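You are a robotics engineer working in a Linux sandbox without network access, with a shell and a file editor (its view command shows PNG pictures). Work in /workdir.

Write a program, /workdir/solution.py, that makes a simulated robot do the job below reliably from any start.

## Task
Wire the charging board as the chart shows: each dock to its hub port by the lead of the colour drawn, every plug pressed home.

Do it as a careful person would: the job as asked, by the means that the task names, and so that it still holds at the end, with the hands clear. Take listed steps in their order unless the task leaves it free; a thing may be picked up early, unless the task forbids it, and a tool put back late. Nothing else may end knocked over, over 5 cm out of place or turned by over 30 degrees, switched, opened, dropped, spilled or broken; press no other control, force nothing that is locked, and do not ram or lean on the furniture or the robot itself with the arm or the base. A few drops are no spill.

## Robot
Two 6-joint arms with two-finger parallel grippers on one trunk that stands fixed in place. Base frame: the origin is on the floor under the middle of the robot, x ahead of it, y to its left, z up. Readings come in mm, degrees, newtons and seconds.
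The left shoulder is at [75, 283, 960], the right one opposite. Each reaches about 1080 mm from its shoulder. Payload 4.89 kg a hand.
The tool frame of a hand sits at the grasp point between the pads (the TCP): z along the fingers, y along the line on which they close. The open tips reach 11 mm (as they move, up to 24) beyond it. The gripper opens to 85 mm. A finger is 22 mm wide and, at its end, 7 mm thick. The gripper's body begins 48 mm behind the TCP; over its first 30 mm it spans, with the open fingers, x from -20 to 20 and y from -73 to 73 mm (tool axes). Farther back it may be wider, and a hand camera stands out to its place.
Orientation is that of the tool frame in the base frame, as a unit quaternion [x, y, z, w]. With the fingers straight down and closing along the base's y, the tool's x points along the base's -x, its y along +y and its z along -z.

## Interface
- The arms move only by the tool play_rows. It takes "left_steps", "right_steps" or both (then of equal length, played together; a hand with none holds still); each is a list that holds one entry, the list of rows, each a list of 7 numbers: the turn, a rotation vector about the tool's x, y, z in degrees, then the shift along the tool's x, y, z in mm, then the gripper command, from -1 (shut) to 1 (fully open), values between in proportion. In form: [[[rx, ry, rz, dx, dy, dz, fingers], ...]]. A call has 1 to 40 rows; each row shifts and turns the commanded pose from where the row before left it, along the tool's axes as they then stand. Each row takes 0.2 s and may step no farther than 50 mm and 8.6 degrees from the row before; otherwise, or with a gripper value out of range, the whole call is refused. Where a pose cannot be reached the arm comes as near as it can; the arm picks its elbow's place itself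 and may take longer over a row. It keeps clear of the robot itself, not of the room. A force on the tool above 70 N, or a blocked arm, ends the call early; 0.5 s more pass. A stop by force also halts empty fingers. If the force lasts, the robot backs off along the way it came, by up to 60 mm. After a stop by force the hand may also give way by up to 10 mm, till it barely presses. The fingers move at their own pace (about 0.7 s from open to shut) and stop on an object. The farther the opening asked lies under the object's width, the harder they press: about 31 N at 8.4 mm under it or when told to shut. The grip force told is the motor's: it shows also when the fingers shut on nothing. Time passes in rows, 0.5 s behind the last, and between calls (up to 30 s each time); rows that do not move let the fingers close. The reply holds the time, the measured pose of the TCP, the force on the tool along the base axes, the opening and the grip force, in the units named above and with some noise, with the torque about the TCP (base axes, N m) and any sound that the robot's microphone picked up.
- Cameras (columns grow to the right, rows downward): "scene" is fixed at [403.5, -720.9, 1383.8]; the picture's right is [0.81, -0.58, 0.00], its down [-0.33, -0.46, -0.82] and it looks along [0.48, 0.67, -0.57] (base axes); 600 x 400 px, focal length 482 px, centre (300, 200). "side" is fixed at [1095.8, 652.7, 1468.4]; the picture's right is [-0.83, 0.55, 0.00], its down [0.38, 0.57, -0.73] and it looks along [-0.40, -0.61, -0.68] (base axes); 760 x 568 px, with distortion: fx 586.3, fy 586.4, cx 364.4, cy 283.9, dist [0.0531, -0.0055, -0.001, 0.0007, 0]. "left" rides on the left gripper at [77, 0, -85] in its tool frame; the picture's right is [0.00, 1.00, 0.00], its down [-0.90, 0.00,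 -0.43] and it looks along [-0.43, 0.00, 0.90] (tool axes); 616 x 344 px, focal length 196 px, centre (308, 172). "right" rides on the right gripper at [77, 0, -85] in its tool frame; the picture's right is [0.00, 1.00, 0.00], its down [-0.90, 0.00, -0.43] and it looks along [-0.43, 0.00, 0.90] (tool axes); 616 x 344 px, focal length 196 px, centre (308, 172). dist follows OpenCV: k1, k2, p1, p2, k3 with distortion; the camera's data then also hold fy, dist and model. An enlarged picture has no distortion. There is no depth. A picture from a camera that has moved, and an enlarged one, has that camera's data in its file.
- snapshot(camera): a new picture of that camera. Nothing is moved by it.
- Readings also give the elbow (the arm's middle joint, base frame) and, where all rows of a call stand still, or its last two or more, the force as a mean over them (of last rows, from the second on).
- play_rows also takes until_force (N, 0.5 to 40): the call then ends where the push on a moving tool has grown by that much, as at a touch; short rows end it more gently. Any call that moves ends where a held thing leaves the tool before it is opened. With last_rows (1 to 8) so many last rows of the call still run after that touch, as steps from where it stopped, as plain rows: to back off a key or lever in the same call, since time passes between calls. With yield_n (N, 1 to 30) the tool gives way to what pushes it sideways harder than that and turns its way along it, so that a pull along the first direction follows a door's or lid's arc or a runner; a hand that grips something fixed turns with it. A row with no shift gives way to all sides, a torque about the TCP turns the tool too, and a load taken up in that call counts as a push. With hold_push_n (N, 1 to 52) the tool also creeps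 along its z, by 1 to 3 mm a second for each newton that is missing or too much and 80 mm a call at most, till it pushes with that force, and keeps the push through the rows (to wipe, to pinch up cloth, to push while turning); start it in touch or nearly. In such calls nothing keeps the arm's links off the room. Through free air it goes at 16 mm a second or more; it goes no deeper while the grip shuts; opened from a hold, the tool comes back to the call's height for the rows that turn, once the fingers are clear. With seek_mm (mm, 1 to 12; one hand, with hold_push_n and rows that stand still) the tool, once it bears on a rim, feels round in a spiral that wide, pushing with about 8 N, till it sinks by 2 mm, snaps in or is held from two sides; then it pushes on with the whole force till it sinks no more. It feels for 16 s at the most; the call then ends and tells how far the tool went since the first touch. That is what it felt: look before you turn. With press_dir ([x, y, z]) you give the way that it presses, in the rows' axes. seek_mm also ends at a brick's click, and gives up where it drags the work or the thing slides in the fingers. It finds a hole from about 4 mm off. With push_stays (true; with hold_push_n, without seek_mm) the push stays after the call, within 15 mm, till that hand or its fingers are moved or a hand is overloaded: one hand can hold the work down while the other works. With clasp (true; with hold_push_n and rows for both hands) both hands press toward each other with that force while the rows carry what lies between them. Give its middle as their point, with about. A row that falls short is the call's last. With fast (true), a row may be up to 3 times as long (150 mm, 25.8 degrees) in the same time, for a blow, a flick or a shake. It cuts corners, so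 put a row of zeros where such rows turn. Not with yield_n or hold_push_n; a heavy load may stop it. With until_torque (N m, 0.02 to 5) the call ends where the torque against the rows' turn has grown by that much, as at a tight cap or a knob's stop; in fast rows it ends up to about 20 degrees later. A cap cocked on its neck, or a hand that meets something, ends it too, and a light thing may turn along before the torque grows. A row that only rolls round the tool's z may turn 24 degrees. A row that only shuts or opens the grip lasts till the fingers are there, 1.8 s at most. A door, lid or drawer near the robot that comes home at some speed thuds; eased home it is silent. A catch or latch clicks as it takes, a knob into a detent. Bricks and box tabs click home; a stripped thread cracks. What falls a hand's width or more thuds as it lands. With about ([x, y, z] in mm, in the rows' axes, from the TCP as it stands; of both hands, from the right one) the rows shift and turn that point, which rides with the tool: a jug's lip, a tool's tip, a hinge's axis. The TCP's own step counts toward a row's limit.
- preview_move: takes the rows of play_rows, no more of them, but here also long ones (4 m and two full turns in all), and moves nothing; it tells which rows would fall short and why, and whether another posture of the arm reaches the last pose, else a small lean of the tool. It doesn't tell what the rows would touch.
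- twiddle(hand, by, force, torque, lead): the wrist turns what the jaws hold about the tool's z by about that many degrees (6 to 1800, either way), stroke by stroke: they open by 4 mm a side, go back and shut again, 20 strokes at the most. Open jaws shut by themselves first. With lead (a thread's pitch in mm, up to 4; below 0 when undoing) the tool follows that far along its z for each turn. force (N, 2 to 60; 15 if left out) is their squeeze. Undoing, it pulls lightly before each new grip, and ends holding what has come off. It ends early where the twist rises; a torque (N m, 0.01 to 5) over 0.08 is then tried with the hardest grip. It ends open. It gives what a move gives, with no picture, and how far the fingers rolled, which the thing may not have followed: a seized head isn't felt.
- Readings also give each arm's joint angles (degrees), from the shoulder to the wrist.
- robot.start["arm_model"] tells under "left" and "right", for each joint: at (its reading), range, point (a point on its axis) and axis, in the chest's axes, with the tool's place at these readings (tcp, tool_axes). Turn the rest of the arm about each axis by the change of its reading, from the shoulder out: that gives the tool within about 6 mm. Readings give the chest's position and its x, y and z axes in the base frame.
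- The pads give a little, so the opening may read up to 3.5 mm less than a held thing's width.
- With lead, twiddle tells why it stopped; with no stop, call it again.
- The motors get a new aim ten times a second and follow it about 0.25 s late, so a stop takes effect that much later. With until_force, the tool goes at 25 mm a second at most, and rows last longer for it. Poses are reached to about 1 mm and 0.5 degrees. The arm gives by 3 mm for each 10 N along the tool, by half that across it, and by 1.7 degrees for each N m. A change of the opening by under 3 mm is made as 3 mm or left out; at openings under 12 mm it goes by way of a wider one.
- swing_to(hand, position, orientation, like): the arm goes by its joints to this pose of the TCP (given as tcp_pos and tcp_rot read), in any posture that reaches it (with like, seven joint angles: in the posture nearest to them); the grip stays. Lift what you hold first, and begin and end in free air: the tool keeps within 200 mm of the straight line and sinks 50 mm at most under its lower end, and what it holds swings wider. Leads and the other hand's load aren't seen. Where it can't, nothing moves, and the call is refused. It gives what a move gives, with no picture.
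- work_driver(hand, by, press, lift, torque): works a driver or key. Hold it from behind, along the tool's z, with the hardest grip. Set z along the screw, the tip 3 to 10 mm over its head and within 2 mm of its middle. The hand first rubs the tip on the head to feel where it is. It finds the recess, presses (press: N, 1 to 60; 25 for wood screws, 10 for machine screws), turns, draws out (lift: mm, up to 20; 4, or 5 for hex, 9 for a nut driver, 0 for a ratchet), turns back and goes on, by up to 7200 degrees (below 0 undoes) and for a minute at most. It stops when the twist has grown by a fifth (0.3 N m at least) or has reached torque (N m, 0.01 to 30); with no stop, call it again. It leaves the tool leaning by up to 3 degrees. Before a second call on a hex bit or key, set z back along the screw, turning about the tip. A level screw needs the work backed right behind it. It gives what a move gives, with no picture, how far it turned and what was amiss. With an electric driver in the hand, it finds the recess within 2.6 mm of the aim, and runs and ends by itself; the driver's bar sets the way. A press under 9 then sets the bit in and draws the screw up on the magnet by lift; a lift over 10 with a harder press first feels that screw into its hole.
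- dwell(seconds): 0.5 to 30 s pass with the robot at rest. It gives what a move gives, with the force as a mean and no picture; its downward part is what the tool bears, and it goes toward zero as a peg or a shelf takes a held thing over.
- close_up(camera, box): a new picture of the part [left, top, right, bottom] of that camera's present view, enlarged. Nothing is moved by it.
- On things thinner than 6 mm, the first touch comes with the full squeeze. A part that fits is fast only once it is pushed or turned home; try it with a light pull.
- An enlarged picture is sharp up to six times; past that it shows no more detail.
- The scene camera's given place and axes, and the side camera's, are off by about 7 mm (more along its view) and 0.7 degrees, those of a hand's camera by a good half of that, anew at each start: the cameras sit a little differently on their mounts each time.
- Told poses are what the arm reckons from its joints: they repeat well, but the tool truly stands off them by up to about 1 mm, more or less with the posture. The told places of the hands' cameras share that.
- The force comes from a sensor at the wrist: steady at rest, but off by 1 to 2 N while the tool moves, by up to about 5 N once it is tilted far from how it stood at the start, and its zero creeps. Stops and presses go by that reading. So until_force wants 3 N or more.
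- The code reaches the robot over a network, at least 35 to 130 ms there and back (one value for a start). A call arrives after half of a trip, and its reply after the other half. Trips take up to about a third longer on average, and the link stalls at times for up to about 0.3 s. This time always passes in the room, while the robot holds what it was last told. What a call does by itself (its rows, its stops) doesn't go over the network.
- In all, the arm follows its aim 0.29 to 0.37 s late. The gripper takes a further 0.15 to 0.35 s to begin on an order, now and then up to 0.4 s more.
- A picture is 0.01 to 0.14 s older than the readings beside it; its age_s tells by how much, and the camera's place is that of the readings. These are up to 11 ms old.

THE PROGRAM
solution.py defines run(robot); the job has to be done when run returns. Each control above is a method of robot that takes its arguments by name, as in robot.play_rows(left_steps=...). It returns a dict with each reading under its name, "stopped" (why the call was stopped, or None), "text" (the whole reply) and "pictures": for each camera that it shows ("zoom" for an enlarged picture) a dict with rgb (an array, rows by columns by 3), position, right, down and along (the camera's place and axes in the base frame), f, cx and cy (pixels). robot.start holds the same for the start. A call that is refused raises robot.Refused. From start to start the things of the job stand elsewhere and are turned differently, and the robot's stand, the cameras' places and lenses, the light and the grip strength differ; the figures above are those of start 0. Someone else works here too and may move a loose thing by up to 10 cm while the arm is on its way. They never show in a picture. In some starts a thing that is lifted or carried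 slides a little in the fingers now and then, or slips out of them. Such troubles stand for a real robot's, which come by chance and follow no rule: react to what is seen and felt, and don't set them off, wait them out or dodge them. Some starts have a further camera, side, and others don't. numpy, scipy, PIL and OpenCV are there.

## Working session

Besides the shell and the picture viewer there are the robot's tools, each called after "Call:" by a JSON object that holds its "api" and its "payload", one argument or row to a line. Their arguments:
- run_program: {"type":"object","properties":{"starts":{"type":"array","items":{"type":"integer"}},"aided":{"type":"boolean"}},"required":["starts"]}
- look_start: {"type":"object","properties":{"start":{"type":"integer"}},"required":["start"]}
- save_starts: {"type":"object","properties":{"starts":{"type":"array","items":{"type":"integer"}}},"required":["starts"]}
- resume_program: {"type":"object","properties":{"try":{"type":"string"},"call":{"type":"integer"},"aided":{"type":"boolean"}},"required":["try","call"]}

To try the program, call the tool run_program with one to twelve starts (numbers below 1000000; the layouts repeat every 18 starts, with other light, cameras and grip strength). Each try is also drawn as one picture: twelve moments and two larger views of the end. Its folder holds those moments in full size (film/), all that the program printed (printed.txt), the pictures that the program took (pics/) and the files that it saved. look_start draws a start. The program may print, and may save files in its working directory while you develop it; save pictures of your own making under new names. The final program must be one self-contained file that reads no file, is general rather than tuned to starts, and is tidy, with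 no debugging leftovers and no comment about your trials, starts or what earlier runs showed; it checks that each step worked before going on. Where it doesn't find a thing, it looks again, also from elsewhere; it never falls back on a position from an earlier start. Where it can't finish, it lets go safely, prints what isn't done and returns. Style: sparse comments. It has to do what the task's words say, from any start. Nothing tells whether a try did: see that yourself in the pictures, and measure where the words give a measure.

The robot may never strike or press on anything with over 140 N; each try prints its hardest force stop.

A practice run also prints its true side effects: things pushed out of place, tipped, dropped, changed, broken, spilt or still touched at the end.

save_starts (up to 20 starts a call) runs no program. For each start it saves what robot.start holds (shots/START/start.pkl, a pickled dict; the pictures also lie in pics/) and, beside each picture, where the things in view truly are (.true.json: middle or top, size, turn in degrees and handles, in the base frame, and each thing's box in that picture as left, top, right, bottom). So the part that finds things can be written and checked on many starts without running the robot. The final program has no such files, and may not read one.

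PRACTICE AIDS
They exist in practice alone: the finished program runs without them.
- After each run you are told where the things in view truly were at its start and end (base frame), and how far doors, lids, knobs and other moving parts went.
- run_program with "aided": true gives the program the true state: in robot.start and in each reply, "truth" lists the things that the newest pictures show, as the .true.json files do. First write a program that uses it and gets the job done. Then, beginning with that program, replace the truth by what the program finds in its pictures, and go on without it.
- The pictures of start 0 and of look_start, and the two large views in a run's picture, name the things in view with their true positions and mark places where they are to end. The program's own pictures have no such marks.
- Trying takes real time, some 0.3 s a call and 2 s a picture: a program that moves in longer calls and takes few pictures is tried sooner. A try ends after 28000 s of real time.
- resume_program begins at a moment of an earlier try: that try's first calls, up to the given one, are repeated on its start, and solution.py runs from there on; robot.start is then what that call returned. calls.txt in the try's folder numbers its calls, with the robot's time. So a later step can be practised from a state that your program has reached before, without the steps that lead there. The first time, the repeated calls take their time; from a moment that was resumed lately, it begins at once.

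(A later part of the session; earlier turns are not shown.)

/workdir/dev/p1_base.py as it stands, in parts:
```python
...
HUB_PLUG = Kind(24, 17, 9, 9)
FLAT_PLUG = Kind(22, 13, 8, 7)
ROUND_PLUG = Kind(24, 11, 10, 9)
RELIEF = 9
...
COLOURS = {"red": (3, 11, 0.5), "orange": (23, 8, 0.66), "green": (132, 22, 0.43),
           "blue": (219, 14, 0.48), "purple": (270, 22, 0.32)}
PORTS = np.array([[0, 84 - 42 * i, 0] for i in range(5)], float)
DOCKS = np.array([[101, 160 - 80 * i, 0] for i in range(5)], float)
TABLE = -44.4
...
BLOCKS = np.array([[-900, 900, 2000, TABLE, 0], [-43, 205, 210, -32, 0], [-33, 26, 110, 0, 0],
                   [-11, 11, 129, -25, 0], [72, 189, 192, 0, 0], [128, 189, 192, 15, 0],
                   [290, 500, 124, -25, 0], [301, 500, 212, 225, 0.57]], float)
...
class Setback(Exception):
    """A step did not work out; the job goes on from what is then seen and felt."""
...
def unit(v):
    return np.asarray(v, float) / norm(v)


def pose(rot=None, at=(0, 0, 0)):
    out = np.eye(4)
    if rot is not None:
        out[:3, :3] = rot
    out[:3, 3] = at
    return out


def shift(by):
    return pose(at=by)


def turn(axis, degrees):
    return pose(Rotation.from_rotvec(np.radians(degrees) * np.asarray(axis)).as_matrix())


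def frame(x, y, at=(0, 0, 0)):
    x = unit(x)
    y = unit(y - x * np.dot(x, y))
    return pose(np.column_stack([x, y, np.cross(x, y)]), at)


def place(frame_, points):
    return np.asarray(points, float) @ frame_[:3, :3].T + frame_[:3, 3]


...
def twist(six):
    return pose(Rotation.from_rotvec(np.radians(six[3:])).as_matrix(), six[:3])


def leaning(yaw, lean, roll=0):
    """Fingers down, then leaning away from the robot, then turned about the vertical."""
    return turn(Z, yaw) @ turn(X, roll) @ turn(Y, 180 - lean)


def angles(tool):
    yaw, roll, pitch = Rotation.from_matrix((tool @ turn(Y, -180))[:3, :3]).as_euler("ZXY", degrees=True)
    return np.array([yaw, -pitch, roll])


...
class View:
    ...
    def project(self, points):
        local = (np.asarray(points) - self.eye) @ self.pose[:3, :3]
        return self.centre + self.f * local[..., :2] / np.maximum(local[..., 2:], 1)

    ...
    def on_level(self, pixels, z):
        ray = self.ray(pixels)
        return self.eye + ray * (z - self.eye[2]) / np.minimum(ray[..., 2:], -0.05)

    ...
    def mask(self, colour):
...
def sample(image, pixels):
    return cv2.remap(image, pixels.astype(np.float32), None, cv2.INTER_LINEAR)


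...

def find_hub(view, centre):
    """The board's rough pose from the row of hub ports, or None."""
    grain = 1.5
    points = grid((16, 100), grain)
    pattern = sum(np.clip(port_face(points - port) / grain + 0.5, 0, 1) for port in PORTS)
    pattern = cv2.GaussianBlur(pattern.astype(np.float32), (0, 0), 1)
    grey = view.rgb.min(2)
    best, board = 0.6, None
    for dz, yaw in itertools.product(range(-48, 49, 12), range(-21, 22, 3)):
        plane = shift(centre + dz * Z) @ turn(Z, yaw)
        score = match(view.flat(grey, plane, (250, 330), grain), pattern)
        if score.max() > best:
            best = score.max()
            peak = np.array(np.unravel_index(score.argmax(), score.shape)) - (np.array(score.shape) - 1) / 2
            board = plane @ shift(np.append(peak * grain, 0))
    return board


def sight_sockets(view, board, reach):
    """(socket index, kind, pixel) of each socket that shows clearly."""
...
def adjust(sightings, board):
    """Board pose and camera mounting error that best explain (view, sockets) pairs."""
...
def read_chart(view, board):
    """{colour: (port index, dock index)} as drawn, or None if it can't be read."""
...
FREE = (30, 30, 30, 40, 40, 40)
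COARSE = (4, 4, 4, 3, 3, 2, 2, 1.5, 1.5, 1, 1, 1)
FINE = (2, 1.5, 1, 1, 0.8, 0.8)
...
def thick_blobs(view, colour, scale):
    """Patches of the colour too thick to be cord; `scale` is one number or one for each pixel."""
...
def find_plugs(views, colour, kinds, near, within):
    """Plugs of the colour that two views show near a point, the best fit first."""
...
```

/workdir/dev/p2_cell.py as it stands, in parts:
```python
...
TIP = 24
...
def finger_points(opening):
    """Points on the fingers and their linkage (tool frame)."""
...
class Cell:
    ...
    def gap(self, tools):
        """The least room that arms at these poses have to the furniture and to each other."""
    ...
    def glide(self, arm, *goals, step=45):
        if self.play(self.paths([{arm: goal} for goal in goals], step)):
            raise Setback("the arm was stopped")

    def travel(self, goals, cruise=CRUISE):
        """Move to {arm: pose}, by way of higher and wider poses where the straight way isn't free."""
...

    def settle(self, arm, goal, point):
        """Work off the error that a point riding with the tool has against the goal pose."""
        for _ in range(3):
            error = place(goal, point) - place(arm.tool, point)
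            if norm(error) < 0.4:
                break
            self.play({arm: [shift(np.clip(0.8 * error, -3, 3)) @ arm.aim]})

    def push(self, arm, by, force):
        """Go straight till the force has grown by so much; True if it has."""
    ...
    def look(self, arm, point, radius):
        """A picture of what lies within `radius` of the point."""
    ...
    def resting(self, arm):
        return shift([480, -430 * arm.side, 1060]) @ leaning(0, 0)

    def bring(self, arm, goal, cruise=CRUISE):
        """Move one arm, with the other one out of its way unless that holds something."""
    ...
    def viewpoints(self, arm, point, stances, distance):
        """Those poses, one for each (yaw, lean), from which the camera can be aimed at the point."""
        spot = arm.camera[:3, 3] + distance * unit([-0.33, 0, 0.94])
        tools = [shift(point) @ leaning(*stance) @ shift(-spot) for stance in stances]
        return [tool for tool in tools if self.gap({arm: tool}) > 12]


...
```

```bash
cd /workdir; cat > dev/p3_job.py <<'E'


# ---------------------------------------------------------------- the job

SLANT = 35
CORD = 300
# how far a plug may have moved from where it was reckoned (plug frame: mm, degrees)
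LYING = (2, 2, 0.3, 1, 1, 5)
HANGING = (0.5, 4, 4, 6, 4, 4)
PICKED = (2, 0.3, 0.15, 0.5, 2, 0.7)
TAKEN = (0.15, 0.3, 3, 0.5, 4, 0.7)
SLID = (2, 0.3, 1, 0.5, 4, 0.7)
SEATED = (3, 0.5, 0.2, 2, 2, 2)


class End:
    def __init__(self, kind, socket):
        self.kind, self.socket, self.seated = kind, socket, False


class Lead:
    def __init__(self, colour, hub, dock):
        self.colour, self.hub, self.dock = colour, hub, dock
        self.ends = (hub, dock)
        self.spot = None
        self.misses = 0


class Hold:
    """A plug in the fingers; `kind.width` is what lies between them, `grip` its pose in the tool frame."""

    def __init__(self, lead, end, kind, grip):
        self.lead, self.end, self.kind, self.grip = lead, end, kind, grip
        self.doubtful = False

    @property
    def slant(self):
        return np.degrees(np.arctan2(self.grip[0, 0], self.grip[2, 0]))

    @property
    def fit_to_press(self):
        front = place(inv(self.grip), [11, 0, TIP])[0]
        rear = place(self.grip, [5 - self.kind.length / 2, 0, 0])
        return (not self.doubtful and (self.kind == self.end.kind or self.end.kind == ROUND_PLUG)
                and 20 < self.slant < (53 if self.end.kind == HUB_PLUG else 44)
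                and front < self.kind.length / 2 - 1 and rear[2] < TIP - 1 and abs(rear[0]) < 11)


def grasp(kind, slant, lying):
    """The tool's pose in the plug frame, with the fingers just behind the front of the body."""
    sin, cos = np.sin(np.radians(slant)), np.cos(np.radians(slant))
    height = 11 * abs(cos) - kind.thick / 2 if lying else 3 - 11 * cos
    edge = np.array([kind.length / 2 - 3 - 11 * sin, 0, height])
    return frame([sin, 0, cos], -Y, edge - TIP * np.array([cos, 0, -sin]))


def rolls(seen):
    """The four ways to call a plug's sides width and thickness."""
    edgewise = seen.kind._replace(width=seen.kind.thick, thick=seen.kind.width)
    return [(kind, seen.pose @ turn(X, roll))
            for kind, roll in ((seen.kind, 0), (seen.kind, 180), (edgewise, 90), (edgewise, 270))]


class Job(Cell):
    def __init__(self, robot):
        super().__init__(robot)
        self.dock_kinds = {}
        self.leads = []

    # ------------------------------------------------------------ board and chart

    def find_board(self):
        for arm in self.arms:
            board = find_hub(View(self.robot.start["pictures"][arm.name]), self.board[:3, 3])
            if board is not None:
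                return board
        for x, y, arm in itertools.product((620, 740, 500), (0, 150), self.arms):
            self.bring(arm, shift([x, -y * arm.side, 1060]) @ leaning(0, 0))
            board = find_hub(self.look(arm, np.array([x, 0, 785]), 400), np.array([x, -y * arm.side, 785]))
            if board is not None:
                return board
        raise Setback("the board is not in sight")

    def calibrate(self, arm):
        """Find the board as this arm reckons it, and how its camera really sits."""
        board, views = self.board, []
        for yaw, lean in ((0, 35), (0, -5), (-80 * arm.side, -40), (60 * arm.side, 25)):
            middle = place(board, [45, -25 * arm.side, 0])
            for tool in self.viewpoints(arm, middle, [(yaw, lean), (yaw / 2, lean)], 240)[:1]:
                self.bring(arm, tool)
                views.append(self.look(arm, middle, 135))
                if arm.board is None:
                    board = find_hub(views[0], board[:3, 3], 80)
                    if board is None:
                        raise Setback("the hub is not in sight")
                for reach in (12, 4):
                    sightings = [(view, sight_sockets(view, board, reach)) for view in views]
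                    if sum(len(found) for _, found in sightings) < 4:
                        raise Setback("the sockets are not in sight")
                    board, arm.fix, error = adjust(sightings, board)
                arm.board = board
        if error > 0.3:
            raise Setback("the pictures of the board disagree")
        self.board, self.blocks = board, BLOCKS
        for _, found in sightings:
            for index, kind, _ in found:
                self.dock_kinds.setdefault(index - len(PORTS), []).append(kind)

    def study_chart(self, arm):
        for x, y, z, lean in ((0, 0, 215, 65), (60, 40, 200, 60), (-60, -40, 240, 60)):
            self.bring(arm, self.board @ shift([x, y, z]) @ leaning(0, lean))
            chart = read_chart(self.look(arm, place(self.board, [380, 0, 90]), 220), arm.board)
            if chart:
                for colour, (port, dock) in chart.items():
                    kind = max((FLAT_PLUG, ROUND_PLUG), key=self.dock_kinds.get(dock, []).count)
                    self.leads.append(Lead(colour, End(HUB_PLUG, PORTS[port]), End(kind, DOCKS[dock])))
                    print(f"chart: {colour} from dock {dock + 1} to port {port + 1}")
                return

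    def prepare(self):
        self.board = self.find_board()
        for arm in self.arms:
            self.calibrate(arm)
            if not self.leads:
                self.study_chart(arm)
        if not self.leads:
            raise Setback("the chart can't be read")

    # ------------------------------------------------------------ taking plugs

    def spots(self, view, colour):
        """Where plugs of the colour seem to lie on the table, judged from one picture."""
        level = self.board[2, 3] + TABLE + 4
        pixels = np.moveaxis(np.indices(view.size[::-1])[::-1], 0, -1)
        scale = view.f / ((view.on_level(pixels, level) - view.eye) @ view.pose[:3, 2])
        points = [view.on_level(blob.pixel, level) for blob in thick_blobs(view, colour, scale)]
        local = [place(inv(self.board), point) for point in points]
        return [point for point, (x, y, _) in zip(points, local)
                if -200 < x < (300 if abs(y) < 230 else 420) and abs(y) < 620]

    def overhead(self, arm, point, distance):
        stances = [(-90 * arm.side, -20), (-60 * arm.side, -10), (-30 * arm.side, 0), (0, 0), (0, 20)]
        tools = self.viewpoints(arm, point, stances, distance)
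        if not tools:
            raise Setback("can't look at that place")
        self.bring(arm, tools[0])

    def nearer(self, point):
        return self.arms[int(point[1] > 0.5 * self.board[1, 3])]

    def search(self, lead):
        """Look for the lead where it was last seen, then everywhere; returns arm, picture and plug spots."""
        places = [place(self.board, [x, y, TABLE]) for x, y in itertools.product((-40, 170), (-280, 280, 0, -450, 450))]
        if lead.spot is not None:
            places = [lead.spot] + sorted(places, key=lambda point: norm(point - lead.spot))
        for point in places:
            arm = self.nearer(point)
            self.overhead(arm, point, 260)
            view = self.look(arm, point, 150)
            spots = sorted(self.spots(view, lead.colour), key=lambda spot: norm(spot - point))
            if spots:
                lead.spot = np.mean([spot for spot in spots if norm(spot - spots[0]) < 70], axis=0)
                return arm, spots
        lead.spot = None
        raise Setback(f"the {lead.colour} lead is not in sight")

    def lying_grasps(self, arm, lead, seen, top):
        """(cost, kind, plug pose, grasp, opening) for each way to take a lying plug."""
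        kind, plug = max(rolls(seen), key=lambda option: option[1][2, 2])
        plug = frame(plug[:3, 0], np.cross(Z, plug[:3, 0]), plug[:3, 3])
        clutter = sum(top.mask(colour) for colour in COLOURS)
        for slant, skew, extra in itertools.product((35, 42, 50, 62, 76, 90, 110), (0, -8, 8), (12, 6)):
            offset = turn(Z, skew) @ grasp(kind, slant, True)
            opening = kind.width + extra + abs(skew) / 4
            arm.spread, before = opening, arm.spread
            gaps = [self.gap({arm: shift(up * Z) @ plug @ offset}) for up in (3, 30, 130)]
            arm.spread = before
            if min(gaps) < 0.7:
                continue
            points = place(plug @ offset, finger_points(opening))
            low = points[points[:, 2] < plug[2, 3] + 3]
            crowded = sample(clutter, top.project(low)[None]).mean()
            good = Hold(lead, self.end_of(lead, seen.kind), kind, inv(offset)).fit_to_press
            cost = (abs(slant - SLANT) / 10 + abs(skew) / 4 + (12 - extra) / 4 + 10 * (not good) + 60 * crowded
                    + 2 * (seen.kind != HUB_PLUG) + 3 * max(2.5 - gaps[0], 0))
            yield cost, seen, kind, plug, offset, opening

    @staticmethod
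    def end_of(lead, kind):
        return lead.hub if kind == HUB_PLUG else lead.dock

    def pick_up(self, lead):
        arm, _ = self.search(lead)
        if arm is not self.nearer(lead.spot) or not self.look_is_steep(arm, lead.spot):
            arm = self.nearer(lead.spot)
            self.overhead(arm, lead.spot, 240)
        top = self.look(arm, lead.spot, 60)
        stances = [(-35 * arm.side, 22), (0, 25), (35 * arm.side, 22), (-90 * arm.side, -58), (0, 42)]
        plugs = []
        for tool in self.viewpoints(arm, lead.spot, stances, 210):
            if unit((tool @ arm.camera)[:3, 3] - lead.spot) @ unit(top.eye - lead.spot) < 0.92:
                self.bring(arm, tool)
                views = [top, self.look(arm, lead.spot, 55)]
                plugs = find_plugs(views, lead.colour, [end.kind for end in lead.ends], lead.spot, 90)
                if plugs:
                    break
        options = sorted((option for seen in plugs for option in self.lying_grasps(arm, lead, seen, top)),
                         key=lambda option: option[0])
        if not options:
            raise Setback(f"no way to take the {lead.colour} lead")
        _, seen, kind, plug, offset, arm.spread = options[0]
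        self.bring(arm, shift(25 * Z) @ plug @ offset, cruise=60)
        plug = self.confirm(arm, lead, kind, plug, LYING)
        plug = frame(plug[:3, 0], np.cross(Z, plug[:3, 0]), plug[:3, 3])
        goal = plug @ offset
        self.glide(arm, shift(14 * Z) @ goal)
        self.settle(arm, shift(14 * Z) @ goal, TIP * Z, 0.8)
        touched = self.push(arm, -16.5 * Z, 4)
        above = (arm.tool - goal)[2, 3]
        if above > kind.thick / 2:
            self.glide(arm, shift(30 * Z) @ arm.aim)
            raise Setback("the fingers have met something")
        if touched and abs(above) < 1.8:
            plug = shift(above * Z) @ plug
        self.close_on(arm, lead, self.end_of(lead, seen.kind), kind, plug, PICKED)

    def look_is_steep(self, arm, point):
        return unit((arm.tool @ arm.camera)[:3, 3] - point)[2] > 0.85

    def confirm(self, arm, lead, kind, plug, play):
        """A last look, from just before the grasp."""
        view = self.look(arm, plug[:3, 3], 32)
        plug, score = fit_plug([view], lead.colour, kind, plug, play)
        if score < 0.5:
            raise Setback(f"the {lead.colour} plug is not where it was")
        return plug

    def close_on(self, arm, lead, end, kind, plug, play):
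        opening = arm.spread
        self.grip(arm, 0)
        if abs(arm.opening - kind.width) > 2.5:
            self.grip(arm, max(opening, arm.opening + 6))
            self.glide(arm, arm.aim @ shift(-40 * Z))
            raise Setback(f"the {lead.colour} plug is not in the fingers")
        grip = inv(arm.tool) @ plug
        grip = frame(grip[:3, 0] * [1, 0, 1], -Y, grip[:3, 3] * [1, 0, 1])
        arm.hold = Hold(lead, end, kind, grip)
        self.check_grip(arm, play)

    def check_grip(self, arm, play, view=None):
        hold = arm.hold
        plug = arm.tool @ hold.grip
        view = view or self.look(arm, plug[:3, 3], 28)
        plug, score = fit_plug([view], hold.lead.colour, hold.kind, plug, play, COARSE + FINE[2:])
        if score > 0.55:
            hold.grip = inv(arm.tool) @ plug
        else:
            hold.doubtful = True

    def hang_pose(self, arm):
        """The held plug level and high over the board, pointing at the other arm."""
        plug = shift([20, 40 * arm.side, 410]) @ frame(arm.side * Y, -arm.side * X)
        return self.board @ plug @ turn(Y, np.clip(arm.hold.slant, 35, 90) - arm.hold.slant) @ inv(arm.hold.grip)

    def take_hanging(self, holder):
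        lead, taker = holder.hold.lead, self.other(holder)
        end = lead.ends[holder.hold.end is lead.hub]
        top = self.hang_pose(holder)
        near = place(self.board, [20, 0, 410 - CORD])
        lead.spot = place(self.board, [20, 0, TABLE])
        taker.spread = end.kind.width + 26
        tools = self.viewpoints(taker, near, [(yaw * taker.side, 35) for yaw in (45, 90, 20)], 200)
        self.travel({holder: top, taker: tools[0]}, cruise=0 if holder.tool[2, 3] > top[2, 3] - 50 else 330)
        self.robot.dwell(seconds=2)
        views = [self.look(taker, near, 70)]
        self.travel({taker: tools[1]})
        views.append(self.look(taker, near, 70))
        plugs = find_plugs(views, lead.colour, [end.kind], near, 100)
        if not plugs:
            raise Setback(f"the loose {lead.colour} plug is not in sight")
        options = []
        for kind, plug in rolls(plugs[0]):
            upright = frame(-Z, plug[:3, 1], plug[:3, 3])
            goal = upright @ grasp(kind, SLANT, False)
            if (kind == end.kind or end.kind == ROUND_PLUG) and self.gap({holder: holder.aim, taker: goal}) > 5:
                options.append((abs(angles(goal)[0] - 45 * taker.side), kind, plug))
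        if not options:
            raise Setback(f"the loose {lead.colour} plug hangs the wrong way round")
        _, kind, plug = min(options, key=lambda option: option[0])
        offset = grasp(kind, SLANT, False)
        self.travel({taker: frame(-Z, plug[:3, 1], plug[:3, 3]) @ shift([-20, 0, 25]) @ offset}, cruise=0)
        plug = self.confirm(taker, lead, kind, plug, HANGING)
        goal = frame(-Z, plug[:3, 1], plug[:3, 3]) @ offset
        self.glide(taker, goal, step=12)
        self.close_on(taker, lead, end, kind, plug, TAKEN)

    # ------------------------------------------------------------ plugging

    @staticmethod
    def seat(arm, end):
        """The pose of the plug when it is home."""
        return arm.board @ shift(end.socket + end.kind.length / 2 * Z) @ frame(-Z, -Y)

    def plug_in(self, arm):
        hold, other = arm.hold, self.other(arm)
        end, seat = hold.end, self.seat(arm, hold.end)
        goals = {arm: shift((end.kind.metal + 14) * Z) @ seat @ inv(hold.grip), other: self.resting(other)}
        if other.hold:
            goals[other] = shift([-30, -215 * other.side, 90]) @ seat @ turn(X, -20 * other.side) @ inv(other.hold.grip)
        self.travel(goals)
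        view = self.look(arm, place(arm.board, end.socket + 18 * Z), 32)
        self.check_grip(arm, SLID, view)
        if not hold.fit_to_press:
            return
        spot, score = find_socket(view, arm.board, end.socket, end.kind, 3, 0.15)
        tip = (end.kind.length / 2 + end.kind.metal) * X
        for dx, dy in ((0, 0), (1.5, 0), (-1.5, 0), (3, 0), (-3, 0), (0, 1.5), (0, -1.5)):
            hover = shift([dx, dy, end.kind.metal + 4]) @ seat @ inv(hold.grip)
            self.glide(arm, hover)
            self.settle(arm, hover, place(hold.grip, tip))
            self.push(arm, -20 * Z, 11)
            depth = -place(inv(arm.board) @ arm.tool @ hold.grip, tip)[2]
            if depth > 2.2:
                break
        else:
            hold.doubtful = True
            self.glide(arm, shift(30 * Z) @ arm.aim)
            raise Setback(f"the {hold.lead.colour} plug doesn't find its socket")
        for force in (24, 30, 36):
            self.push(arm, -24 * Z, force)
            if "snap" in self.heard:
                break
        end.seated = True
        self.let_go(arm)

    def let_go(self, arm):
        width, arm.hold = arm.hold.kind.width, None
        self.grip(arm, width + 12)
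        self.glide(arm, arm.aim @ shift(-70 * Z), step=30)

    def let_hang(self, arm):
        """Give up a poor grip so that the plug hangs from the other hand."""
        keeper = self.other(arm)
        low = shift(place(self.board, [20, 0, 435 - CORD])) @ leaning(60 * arm.side, 35) @ shift(-arm.hold.grip[:3, 3])
        self.travel({keeper: self.hang_pose(keeper), arm: low})
        self.let_go(arm)

    def step(self, lead):
        holders = [arm for arm in self.arms if arm.hold]
        poor = [arm for arm in holders if not arm.hold.fit_to_press]
        seated = [end for end in lead.ends if end.seated]
        if len(holders) == 2:
            if poor:
                self.let_hang(poor[0])
            else:
                self.plug_in(next(arm for arm in holders if arm.hold.end is lead.dock))
        elif seated and holders and not poor:
            self.plug_in(holders[0])
        elif seated:
            raise Setback("unplug")
        elif holders:
            self.take_hanging(holders[0])
        else:
            self.pick_up(lead)

    def survey(self):
        for arm in self.arms[::-1]:
            point = place(self.board, [70, -270 * arm.side, TABLE])
            self.overhead(arm, point, 330)
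            view = self.look(arm, point, 200)
            for lead in self.leads:
                spots = [spot for spot in self.spots(view, lead.colour) if self.nearer(spot) is arm]
                if spots:
                    lead.spot = spots[0]

    def work(self):
        self.prepare()
        self.survey()
        for colour in ("red", "purple", "green", "blue", "orange"):
            lead = next(lead for lead in self.leads if lead.colour == colour)
            for _ in range(12):
                if all(end.seated for end in lead.ends):
                    break
                try:
                    self.step(lead)
                except Setback as setback:
                    print(setback)
                    lead.misses += 1
                    if lead.misses > 2:
                        return
        self.travel({arm: self.resting(arm) for arm in self.arms})


def run(robot):
    Job(robot).work()
E
python - <<'E'
s=open('/workdir/dev/p1_base.py').read()
s=s.replace("def find_hub(view, centre):","def find_hub(view, centre, reach=230):")
s=s.replace("(250, 330), grain)","(16 + reach, 100 + reach), grain)")
open('/workdir/dev/p1_base.py','w').write(s)
s=open('/workdir/dev/p2_cell.py').read()
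s=s.replace("def settle(self, arm, goal, point):","def settle(self, arm, goal, point, tolerance=0.4):").replace("norm(error) < 0.4","norm(error) < tolerance")
open('/workdir/dev/p2_cell.py','w').write(s)
E
cat > dev/p9_debug.py <<'E'


# ======================= development wrapper
import pickle, time, traceback, functools
np.set_printoptions(precision=2, suppress=True, linewidth=170)
class Spy:
    def __init__(s, robot):
        s.r = robot; s.start = robot.start; s.Refused = robot.Refused; s.n = 0; s.t = robot.start['time']; s.truth = {}; s.pics = 0; s.last = robot.start
    def __getattr__(s, name):
        def call(**kw):
            reply = getattr(s.r, name)(**kw)
            s.n += 1; s.t = reply.get('time', s.t)
            if name in ('play_rows', 'dwell'): s.last = reply
            if reply.get('truth') and name in ('snapshot', 'close_up'):
                s.truth = reply['truth']
            for pic in reply.get('pictures', {}).values():
                s.pics += 1
                LOG['pics'].append((s.n, {k: v for k, v in pic.items() if k != 'rgb'}, cv2.imencode('.png', pic['rgb'])[1]))
            for line_ in reply['text'].split('\n'):
                if 'heard' in line_ or 'reach' in line_: say('   ~', line_[:200])
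            if reply.get('stopped') and 'as much as was asked' not in reply['stopped']: say('   STOP', reply['stopped'][:200])
            return reply
        return call
LOG = {'pics': []}
SPY = None
def say(*a):
    print(f'[{SPY.n} {SPY.t:.0f}s]' if SPY else '', *a)
def six(T):
    return np.concatenate([T[:3, 3], Rotation.from_matrix(T[:3, :3]).as_euler('xyz', degrees=True)])
def wrap(obj, name, after=None, before=None):
    g = globals() if obj is None else None
    f = g[name] if g else getattr(obj, name)
    def w(*a, **k):
        if before: before(*a, **k)
        r = f(*a, **k)
        if after: after(r, *a, **k)
        return r
    if g: g[name] = w
    else: setattr(obj, name, w)
def truths(colour):
    return [(t['size'][0], t['centre'], t.get('yaw'), t.get('tilt')) for t in (SPY.truth or []) if t['name'] == colour + ' plug']
def mid(kind, plug):
    return place(plug, [(kind.metal - RELIEF) / 2, 0, 0])
def ginfo(h):
    return f'grip {h.grip[:3,3]} slant {h.slant:.1f} front {place(inv(h.grip), [11, 0, TIP])[0]:.1f} fit {h.fit_to_press}'
for n_ in ('pick_up', 'take_hanging', 'plug_in', 'let_hang', 'unplug', 'sweep', 'search'):
    if hasattr(Job, n_):
        wrap(Job, n_, before=lambda s, x, *a, n_=n_, **k: say('==', n_, getattr(x, 'name', ''), getattr(x, 'colour', '') or (x.hold.lead.colour if getattr(x, 'hold', None) else '')))
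wrap(Job, 'calibrate', after=lambda r, s, arm: say('calib', arm.name, six(arm.board), six(arm.fix)))
wrap(None, 'find_plugs', after=lambda r, views, colour, *a: say('find_plugs', [(p.kind.width, mid(p.kind, p.pose), six(p.pose)[3:], p.pose[:3, 0], round(float(p.score), 2)) for p in r], truths(colour)))
_fit = fit_plug
def fit_plug(views, colour, kind, guess, play=FREE, reaches=COARSE):
    r = _fit(views, colour, kind, guess, play, reaches)
    if play is not FREE: say('  fit', colour, kind.width, 'moved', six(inv(guess) @ r[0]), 'score %.2f' % r[1])
    return r
wrap(Job, 'check_grip', after=lambda r, s, arm, *a: say('  ', arm.name, 'open', arm.opening, ginfo(arm.hold)))
def _pushed(r, s, arm, by, force):
    e = (arm.tool - arm.aim)[:3, 3]
    extra = ''
    if arm.hold:
        h = arm.hold
        extra = f'tip {place(inv(arm.board) @ arm.tool @ h.grip, (h.kind.length / 2 + h.kind.metal) * X) - h.end.socket}'
    say('  push', force, r, 'tool', arm.tool[:3, 3], 'err', e, 'F', SPY.last[arm.name + '_wrist_force'], extra)
wrap(Cell, 'push', after=_pushed)
_fs = find_socket
def find_socket(view, board, at, kind, reach, grain=0.25):
    r = _fs(view, board, at, kind, reach, grain)
    if grain != 0.25: say('  socket', at, 'off', r[0] - at, 'score %.2f' % r[1])
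    return r
_init = Setback.__init__
def _setback(s, *a):
    say('!! setback', *a); _init(s, *a)
Setback.__init__ = _setback
_run = run
def run(robot):
    global SPY
    SPY = Spy(robot)
    t0 = time.process_time()
    try:
        _run(SPY)
    except Exception:
        traceback.print_exc(file=__import__('sys').stdout)
    say('END pics', SPY.pics, 'cpu %.0f' % (time.process_time() - t0))
    pickle.dump(LOG, open('log.pkl', 'wb'))
E
cat > dev/build.sh <<'E'
#!/bin/sh
cd /workdir
if [ "$1" = clean ]; then cat dev/p1_base.py dev/p2_cell.py dev/p3_job.py > solution.py
else cat dev/p1_base.py dev/p2_cell.py dev/p3_job.py dev/p9_debug.py $@ > solution.py; fi
python -c "import ast;ast.parse(open('solution.py').read())"
E
chmod +x dev/build.sh; dev/build.sh
cat > dev/t7.py <<'E'
import sys,pickle
exec(open('dev/p1_base.py').read()+open('dev/p2_cell.py').read()+open('dev/p3_job.py').read())
np.set_printoptions(precision=1,suppress=True,linewidth=150)
class R: pass
r=R(); r.start=pickle.load(open('shots/0/start.pkl','rb'))
for bx,by in ((765,-10),(710,-108),(710,45),(563,-105),(605,90),(660,93)):
    j=Job(r); j.blocks=BLOCKS; j.board=shift([bx,by,784.4])
    for a in j.arms: a.board=j.board; a.spread=20
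    print('board',bx,by)
    for arm in j.arms:
        o=j.other(arm)
        print(arm.name,'calib',[len(j.viewpoints(arm,place(j.board,[45,-25*arm.side,0]),[(y,l),(y/2,l)],240)) for y,l in ((0,35),(0,-5),(-80*arm.side,-40),(60*arm.side,25))], 'rest',j.gap({arm:j.resting(arm),o:j.resting(o)}))
        arm.hold=Hold(None,End(HUB_PLUG,PORTS[0]),HUB_PLUG,inv(grasp(HUB_PLUG,35,True)))
        top=j.hang_pose(arm); near=place(j.board,[20,0,110])
        out=[]
        for yaw in range(-60,151,15):
            g=shift(near)@leaning(yaw*o.side,35)@shift([0,0,-20])
            out.append(j.gap({arm:top,o:g}))
        print('  take',np.array(out))
        print('  views',[round(j.gap({arm:top,o:t})) for t in j.viewpoints(o,near,[(yaw*o.side,35) for yaw in (45,90,20)],200)])
        o.hold=Hold(None,End(FLAT_PLUG,DOCKS[0]),FLAT_PLUG,inv(grasp(FLAT_PLUG,35,False)))
        out=[]
        for d in DOCKS:
            seat=j.seat(o,End(FLAT_PLUG,d))
            out.append([j.gap({o:shift(30*Z)@seat@inv(o.hold.grip),arm:shift([-30,-215*arm.side,90])@seat@turn(X,-20*arm.side)@inv(arm.hold.grip)})])
        print('  dock',np.array(out).T, angles(shift([-30,-215*arm.side,90])@seat@turn(X,-20*arm.side)@inv(arm.hold.grip)))
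E
python dev/t7.py
```

```text
board 765 -10
right calib [2, 2, 1, 2] rest 158.00000000000003
  take [28.9 64.6 68.1 69.6 72.9 71.6 66.2 62.3 59.8 60.3 63.1 60.3 49.8 23.3 -inf]
  views [65, 65, 71]
  dock [[32. 32. 32. 32. 32.]] [20. 35.  0.]
left calib [2, 2, 1, 2] rest 158.00000000000003
  take [32.1 64.6 68.1 69.6 72.9 71.6 66.2 62.3 59.8 60.3 63.1 60.3 47.1 21.  -inf]
  views [66, 66, 72]
  dock [[32. 32. 32. 32. 32.]] [-20.  35.   0.]
board 710 -108
right calib [2, 2, 1, 2] rest 158.00000000000003
  take [ 8.8 45.1 68.1 69.6 72.9 71.6 66.2 62.3 59.8 60.3 63.1 60.3 59.8 36.8 -inf]
  views [65, 65, 71]
  dock [[ 32.  32.  32.  32. -inf]] [20. 35.  0.]
left calib [2, 2, 1, 2] rest 158.00000000000003
  take [ 44.4  64.6  68.1  69.6  72.9  71.6  66.2  62.3  59.8  60.3  63.1  60.3  34.2  10.1 -12.1]
  views [66, 66, 72]
  dock [[32. 32. 32. 32. 32.]] [-20.  35.   0.]
board 710 45
right calib [2, 2, 1, 2] rest 158.00000000000003
  take [32.5 64.6 68.1 69.6 72.9 71.6 66.2 62.3 59.8 60.3 63.1 60.3 43.4 17.9 -5.9]
  views [65, 65, 71]
  dock [[32. 32. 32. 32. 32.]] [20. 35.  0.]
left calib [2, 2, 1, 2] rest 158.00000000000003
  take [17.7 54.5 68.1 69.6 72.9 71.6 66.2 62.3 59.8 60.3 63.1 60.3 56.4 29.2  3.2]
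  views [66, 66, 72]
  dock [[32. 32. 32. 32. 32.]] [-20.  35.   0.]
board 563 -105
right calib [2, 2, 2, 2] rest 158.00000000000003
  take [-8.  25.6 62.7 69.6 72.9 71.6 66.2 62.3 59.8 60.3 63.1 60.3 59.8 43.9 16.2]
  views [65, 65, 71]
  dock [[32. 32. 32. 32. 32.]] [20. 35.  0.]
left calib [2, 2, 2, 2] rest 158.00000000000003
  take [26.6 63.8 68.1 69.6 72.9 71.6 66.2 62.3 59.8 60.3 63.1 60.3 36.5 12.6 -9.5]
  views [66, 66, 72]
  dock [[32. 32. 32. 32. 32.]] [-20.  35.   0.]
board 605 90
right calib [2, 2, 2, 2] rest 158.00000000000003
  take [29.  64.6 68.1 69.6 72.9 71.6 66.2 62.3 59.8 60.3 63.1 60.3 38.4 14.  -8.5]
  views [65, 65, 71]
  dock [[32. 32. 32. 32. 32.]] [20. 35.  0.]
left calib [2, 2, 2, 2] rest 158.00000000000003
  take [-0.9 34.2 68.1 69.6 72.9 71.6 66.2 62.3 59.8 60.3 63.1 60.3 59.8 39.5 12.3]
  views [66, 66, 72]
  dock [[32. 32. 32. 32. 32.]] [-20.  35.   0.]
board 660 93
right calib [2, 2, 2, 2] rest 158.00000000000003
  take [36.2 64.6 68.1 69.6 72.9 71.6 66.2 62.3 59.8 60.3 63.1 60.3 37.1 12.7 -9.8]
  views [65, 65, 71]
  dock [[32. 32. 32. 32. 32.]] [20. 35.  0.]
left calib [2, 2, 2, 2] rest 158.00000000000003
  take [ 5.3 41.2 68.1 69.6 72.9 71.6 66.2 62.3 59.8 60.3 63.1 60.3 59.8 37.2 10.1]
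  views [66, 66, 72]
  dock [[32. 32. 32. 32. 32.]] [-20.  35.   0.]
```

Call:
{"api": "run_program", "payload": {
  "starts": [0],
  "aided": true
}}

```text
start 0: the program ran to its end; ended at 95 s after 48 calls; force stops 0; side effects: cb red lead a is still touched; picture: runs/008_start0/film.png
truly, at the start (base frame, mm): red lead middle [642.0, -300.0, 742.0]; red plug middle [667.0, -205.0, 744.0], turned -27.0 degrees; red plug middle [704.0, -225.0, 744.0], turned -27.0 degrees; green lead middle [716.0, 262.0, 742.0]; green plug middle [666.0, 178.0, 744.0], turned 162.0 degrees; green plug middle [706.0, 165.0, 745.0], turned 162.0 degrees; blue lead middle [949.0, -366.0, 742.0]; blue plug middle [918.0, -273.0, 744.0], turned 6.0 degrees; blue plug middle [960.0, -270.0, 744.0], turned 6.0 degrees; orange lead middle [941.0, 329.0, 742.0]; orange plug middle [948.0, 231.0, 744.0], turned -163.0 degrees; orange plug middle [989.0, 243.0, 745.0], turned -163.0 degrees; purple lead middle [851.0, 318.0, 742.0]; purple plug middle [791.0, 241.0, 744.0], turned 155.0 degrees; purple plug middle [829.0, 224.0, 744.0], turned 155.0 degrees
truly, at the end (base frame, mm): red lead middle [775.0, -32.0, 1058.0]; red plug middle [782.0, 30.0, 1193.0], turned 0.0 degrees; red plug middle [788.0, -37.0, 889.0], turned -167.0 degrees; green lead middle [716.0, 262.0, 742.0]; green plug middle [666.0, 178.0, 744.0], turned 162.0 degrees; green plug middle [706.0, 165.0, 745.0], turned 162.0 degrees; blue lead middle [949.0, -366.0, 742.0]; blue plug middle [918.0, -273.0, 744.0], turned 6.0 degrees; blue plug middle [960.0, -270.0, 744.0], turned 6.0 degrees; orange lead middle [941.0, 329.0, 742.0]; orange plug middle [948.0, 231.0, 744.0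], turned -163.0 degrees; orange plug middle [989.0, 243.0, 745.0], turned -163.0 degrees; purple lead middle [851.0, 318.0, 742.0]; purple plug middle [791.0, 241.0, 744.0], turned 155.0 degrees; purple plug middle [829.0, 224.0, 744.0], turned 155.0 degrees
[8 24s] calib right [764.49  -9.86 784.13   0.     0.    -0.04] [-0.64 -1.67 -2.6  -0.2  -0.11  0.17]
chart: red from dock 1 to port 2
chart: orange from dock 4 to port 3
chart: green from dock 2 to port 1
chart: blue from dock 3 to port 5
chart: purple from dock 5 to port 4
[18 45s] calib left [763.3   -9.94 783.74   0.     0.     0.08] [-1.76  1.53  1.71  0.21  0.25 -0.77]
[22 55s] == pick_up  red
[22 55s] == search  red
[27 61s] find_plugs [(17, array([ 705.11, -224.14,  743.38]), array([61.7 ,  1.04, 61.63]), array([ 0.48,  0.88, -0.02]), 0.79), (17, array([ 667.33, -204.81,  744.47]), array([10.77,  0.25, 62.56]), array([ 0.46,  0.89, -0.  ]), 0.76)] [(17.0, [667.0, -205.0, 744.0], -27.0, 90), (13.0, [704.0, -225.0, 744.0], -27.0, 90)]
[29 66s]   fit red 17 moved [ 0.1  -0.2  -0.    0.   -0.    0.11] score 0.93
[31 69s]   push 4 True tool [ 659.1 -220.1  762.6] err [-0.7  -0.28  0.  ] F [0.6, -0.5, 2.4] 
[33 71s]   fit red 17 moved [ 0.04 -0.05  0.   -0.    0.    0.08] score 0.52
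[33 71s]    right open 16.8 grip [-5.1   0.   25.07] slant 35.1 front 8.4 fit False
[33 71s] == take_hanging right red
[38 81s] find_plugs [] [(17.0, [782.0, 30.0, 1193.0], 0.0, 90), (13.0, [788.0, -37.0, 889.0], -167.0, 2)]
[38 81s] !! setback the loose red plug is not in sight
the loose red plug is not in sight
[38 81s] == take_hanging right red
[43 88s] find_plugs [] [(17.0, [782.0, 30.0, 1193.0], 0.0, 90), (13.0, [788.0, -37.0, 889.0], -167.0, 2)]
[43 88s] !! setback the loose red plug is not in sight
the loose red plug is not in sight
[43 88s] == take_hanging right red
[48 95s] find_plugs [] [(17.0, [782.0, 30.0, 1193.0], 0.0, 90), (13.0, [788.0, -37.0, 889.0], -167.0, 2)]
[48 95s] !! setback the loose red plug is not in sight
the loose red plug is not in sight
[48 95s] END pics 22 cpu 21
```

```bash
cd /workdir; cat > dev/pics.py <<'E'
import sys,pickle,cv2,numpy as np,glob
def load(run):
    d=glob.glob(f'/workdir/runs/{int(run):03d}_*')[0]
    L=pickle.load(open(d+'/log.pkl','rb'))
    return {n:dict(meta,rgb=cv2.imdecode(png,1)) for n,meta,png in L['pics']}
if __name__=='__main__':
    P=load(sys.argv[1]); cols=int(sys.argv[2]); sc=float(sys.argv[3])
    ns=[]
    for a in sys.argv[4:]:
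        lo,hi=(a.split('-')+[a])[:2]; ns+=[n for n in P if int(lo)<=n<=int(hi)]
    ims=[]
    for n in ns:
        im=cv2.resize(P[n]['rgb'][:,:,::-1],(int(616*sc),int(344*sc)),interpolation=cv2.INTER_AREA).copy(); cv2.putText(im,str(n),(3,14),0,0.5,(0,255,255),1); ims.append(im)
    while len(ims)%cols: ims.append(ims[0]*0)
    cv2.imwrite('/workdir/v/m.png',np.vstack([np.hstack(ims[i:i+cols]) for i in range(0,len(ims),cols)]))
E
python dev/pics.py 8 3 0.85 19-43
```

```text
(no output)
```

View /workdir/v/m.png

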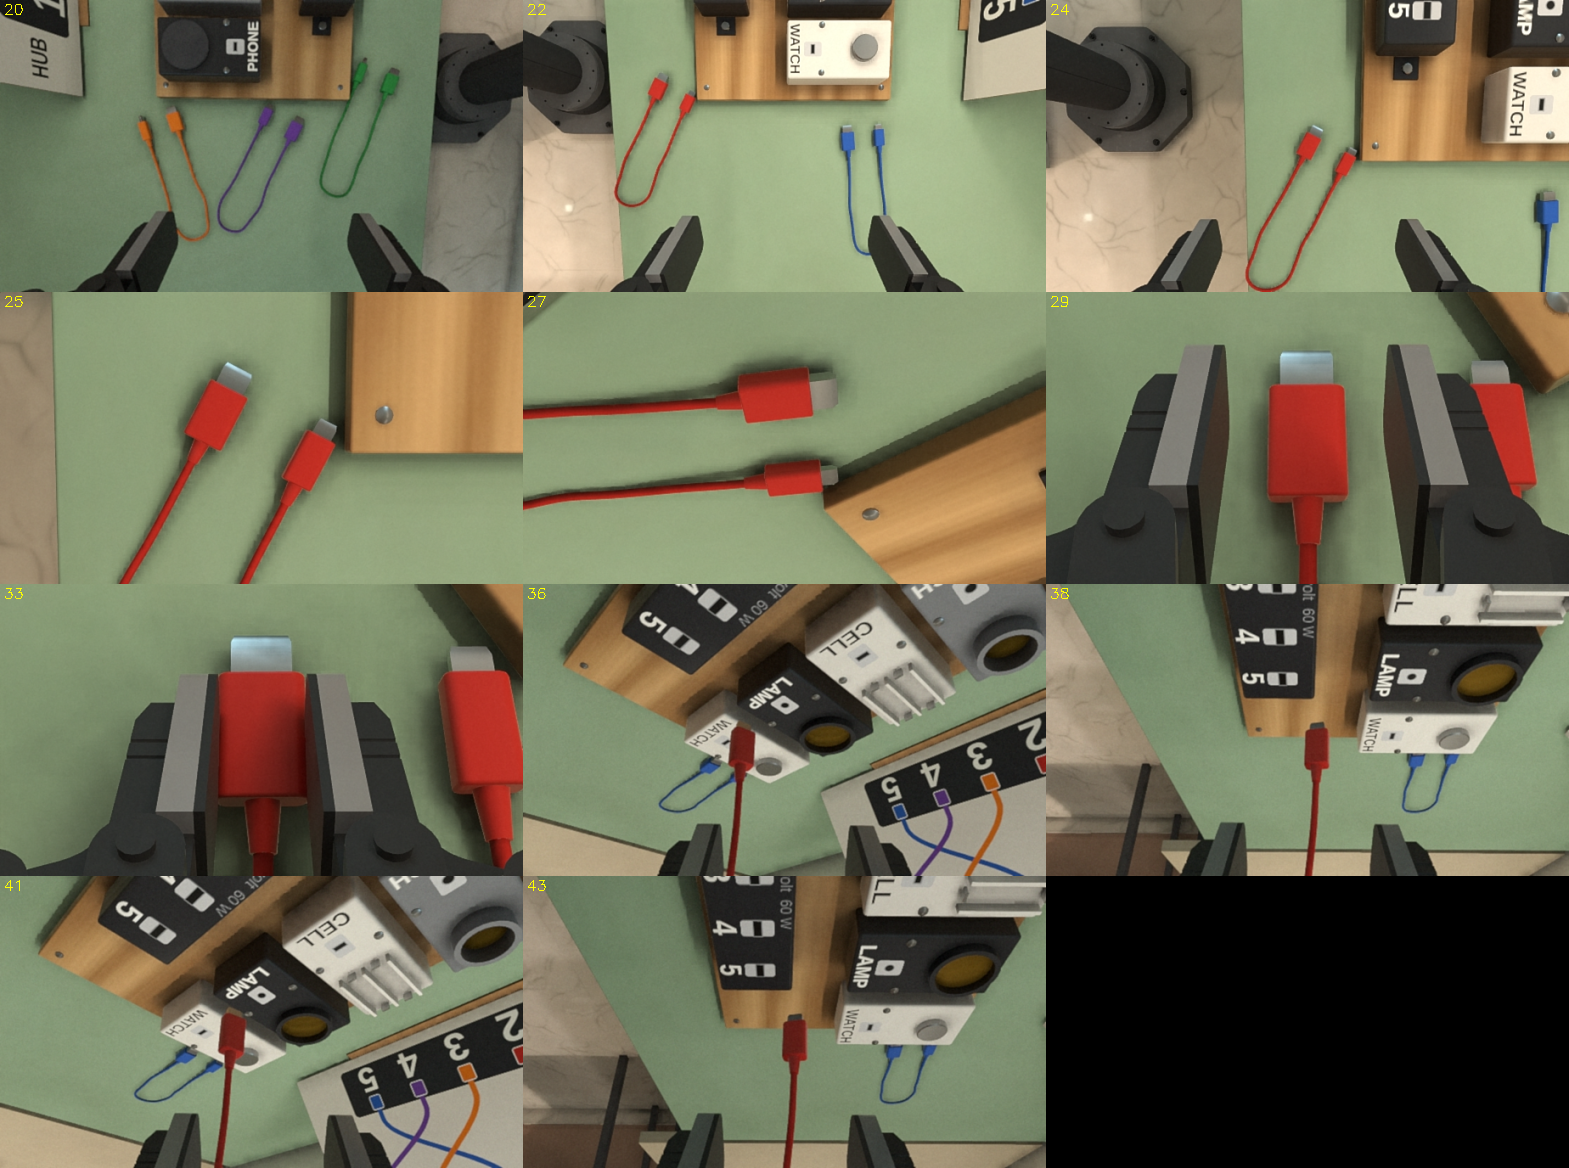

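```bash
cd /workdir; cat > dev/t8.py <<'E'
import sys,pickle
sys.path.insert(0,'dev')
from pics import load
exec(open('dev/p1_base.py').read()+open('dev/p2_cell.py').read()+open('dev/p3_job.py').read())
np.set_printoptions(precision=2,suppress=True,linewidth=150)
P=load(8)
fixL=twist(np.array([-1.76,1.53,1.71,0.21,0.25,-0.77])); fixR=twist(np.array([-0.64,-1.67,-2.6,-0.2,-0.11,0.17]))
for n in (36,38,41,43,46,48):
    v=View(P[n],fixL); print(n,v.eye,v.pose[:3,2],v.f,v.centre,P[n]['age_s'] if 'age_s' in P[n] else '', v.project([788,-37,889]),[ (b.pixel,b.girth) for b in thick_blobs(v,'red',v.scale(np.array([784,-10,894])))])
ims=[]
for n in (25,27,29,33,36,38):
    v=View(P[n]); ims.append(np.hstack([P[n]['rgb'],np.repeat(v.mask('red')[:,:,None]*255,3,2).astype(np.uint8)]))
cv2.imwrite('v/m.png',cv2.resize(np.hstack([np.vstack(ims[:3]),np.vstack(ims[3:])]),None,fx=0.7,fy=0.7)[:,:,::-1])
v=View(P[33]); hsv=cv2.cvtColor(v.rgb,cv2.COLOR_RGB2HSV)
print(np.hstack([v.rgb[190,235:275:2],hsv[190,235:275:2]]))
E
python dev/t8.py; tail -16 runs/008_start0/calls.txt
```

```text
36 [ 668.93  101.67 1011.19] [ 0.62 -0.61 -0.5 ] 482.4 [305. 228.] 0.027 [273.22 192.65] [(array([257.76, 194.91]), np.float64(5.604069641416499))]
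38 [ 780.84  150.96 1011.28] [ 0.01 -0.87 -0.5 ] 485.7 [306.3 225.9] 0.036 [319.29 197.86] [(array([318.95, 194.99]), np.float64(5.583476286471144))]
41 [ 667.75  102.27 1010.49] [ 0.62 -0.61 -0.5 ] 485.7 [306.3 224.7] 0.037 [272.84 191.73] [(array([273.46, 189.44]), np.float64(5.587306755107986))]
43 [ 780.53  150.86 1010.58] [ 0.01 -0.87 -0.5 ] 485.7 [306.3 224.7] 0.05 [320.3  197.93] [(array([319.99, 194.39]), np.float64(5.5713963584016595))]
46 [ 667.94  102.27 1010.08] [ 0.62 -0.61 -0.49] 485.7 [306.3 224.7] 0.038 [273.09 192.23] [(array([273.68, 189.59]), np.float64(5.658105023441115))]
48 [ 779.83  151.36 1009.7 ] [ 0.   -0.87 -0.49] 485.7 [303.8 224.7] 0.031 [320.06 197.62] [(array([319.08, 194.33]), np.float64(5.568203844084557))]
[[  0.49   0.49   0.46  67.5    0.06   0.49]
 [  0.17   0.18   0.17 100.     0.07   0.18]
 [  0.19   0.19   0.18  90.     0.04   0.19]
 [  0.2    0.2    0.19 100.     0.06   0.2 ]
 [  0.19   0.19   0.18  80.     0.06   0.19]
 [  0.19   0.2    0.18 100.     0.06   0.2 ]
 [  0.22   0.19   0.18  20.     0.21   0.22]
 [  0.24   0.14   0.12  11.25   0.52   0.24]
 [  0.25   0.15   0.12  12.     0.54   0.25]
 [  0.27   0.15   0.11  12.31   0.57   0.27]
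 [  0.28   0.15   0.13  10.77   0.55   0.28]
 [  0.31   0.14   0.11   8.4    0.64   0.31]
 [  0.33   0.06   0.03   5.6    0.9    0.33]
 [  0.4    0.07   0.05   4.67   0.88   0.4 ]
 [  0.45   0.09   0.06   4.2    0.86   0.45]
 [  0.5    0.11   0.08   3.93   0.84   0.5 ]
 [  0.54   0.13   0.1    3.75   0.82   0.54]
 [  0.56   0.13   0.11   3.59   0.81   0.56]
 [  0.58   0.15   0.12   4.03   0.8    0.58]
 [  0.59   0.15   0.12   3.47   0.8    0.59]]
33 70.8 s close_up
34 76.0 s play_rows
35 78.6 s dwell
36 78.6 s close_up
37 80.6 s play_rows
38 80.6 s close_up
39 83.6 s play_rows
40 86.1 s dwell
41 86.2 s close_up
42 88.1 s play_rows
43 88.2 s close_up
44 90.4 s play_rows
45 93.0 s dwell
46 93.1 s close_up
47 95.0 s play_rows
48 95.0 s close_up
```

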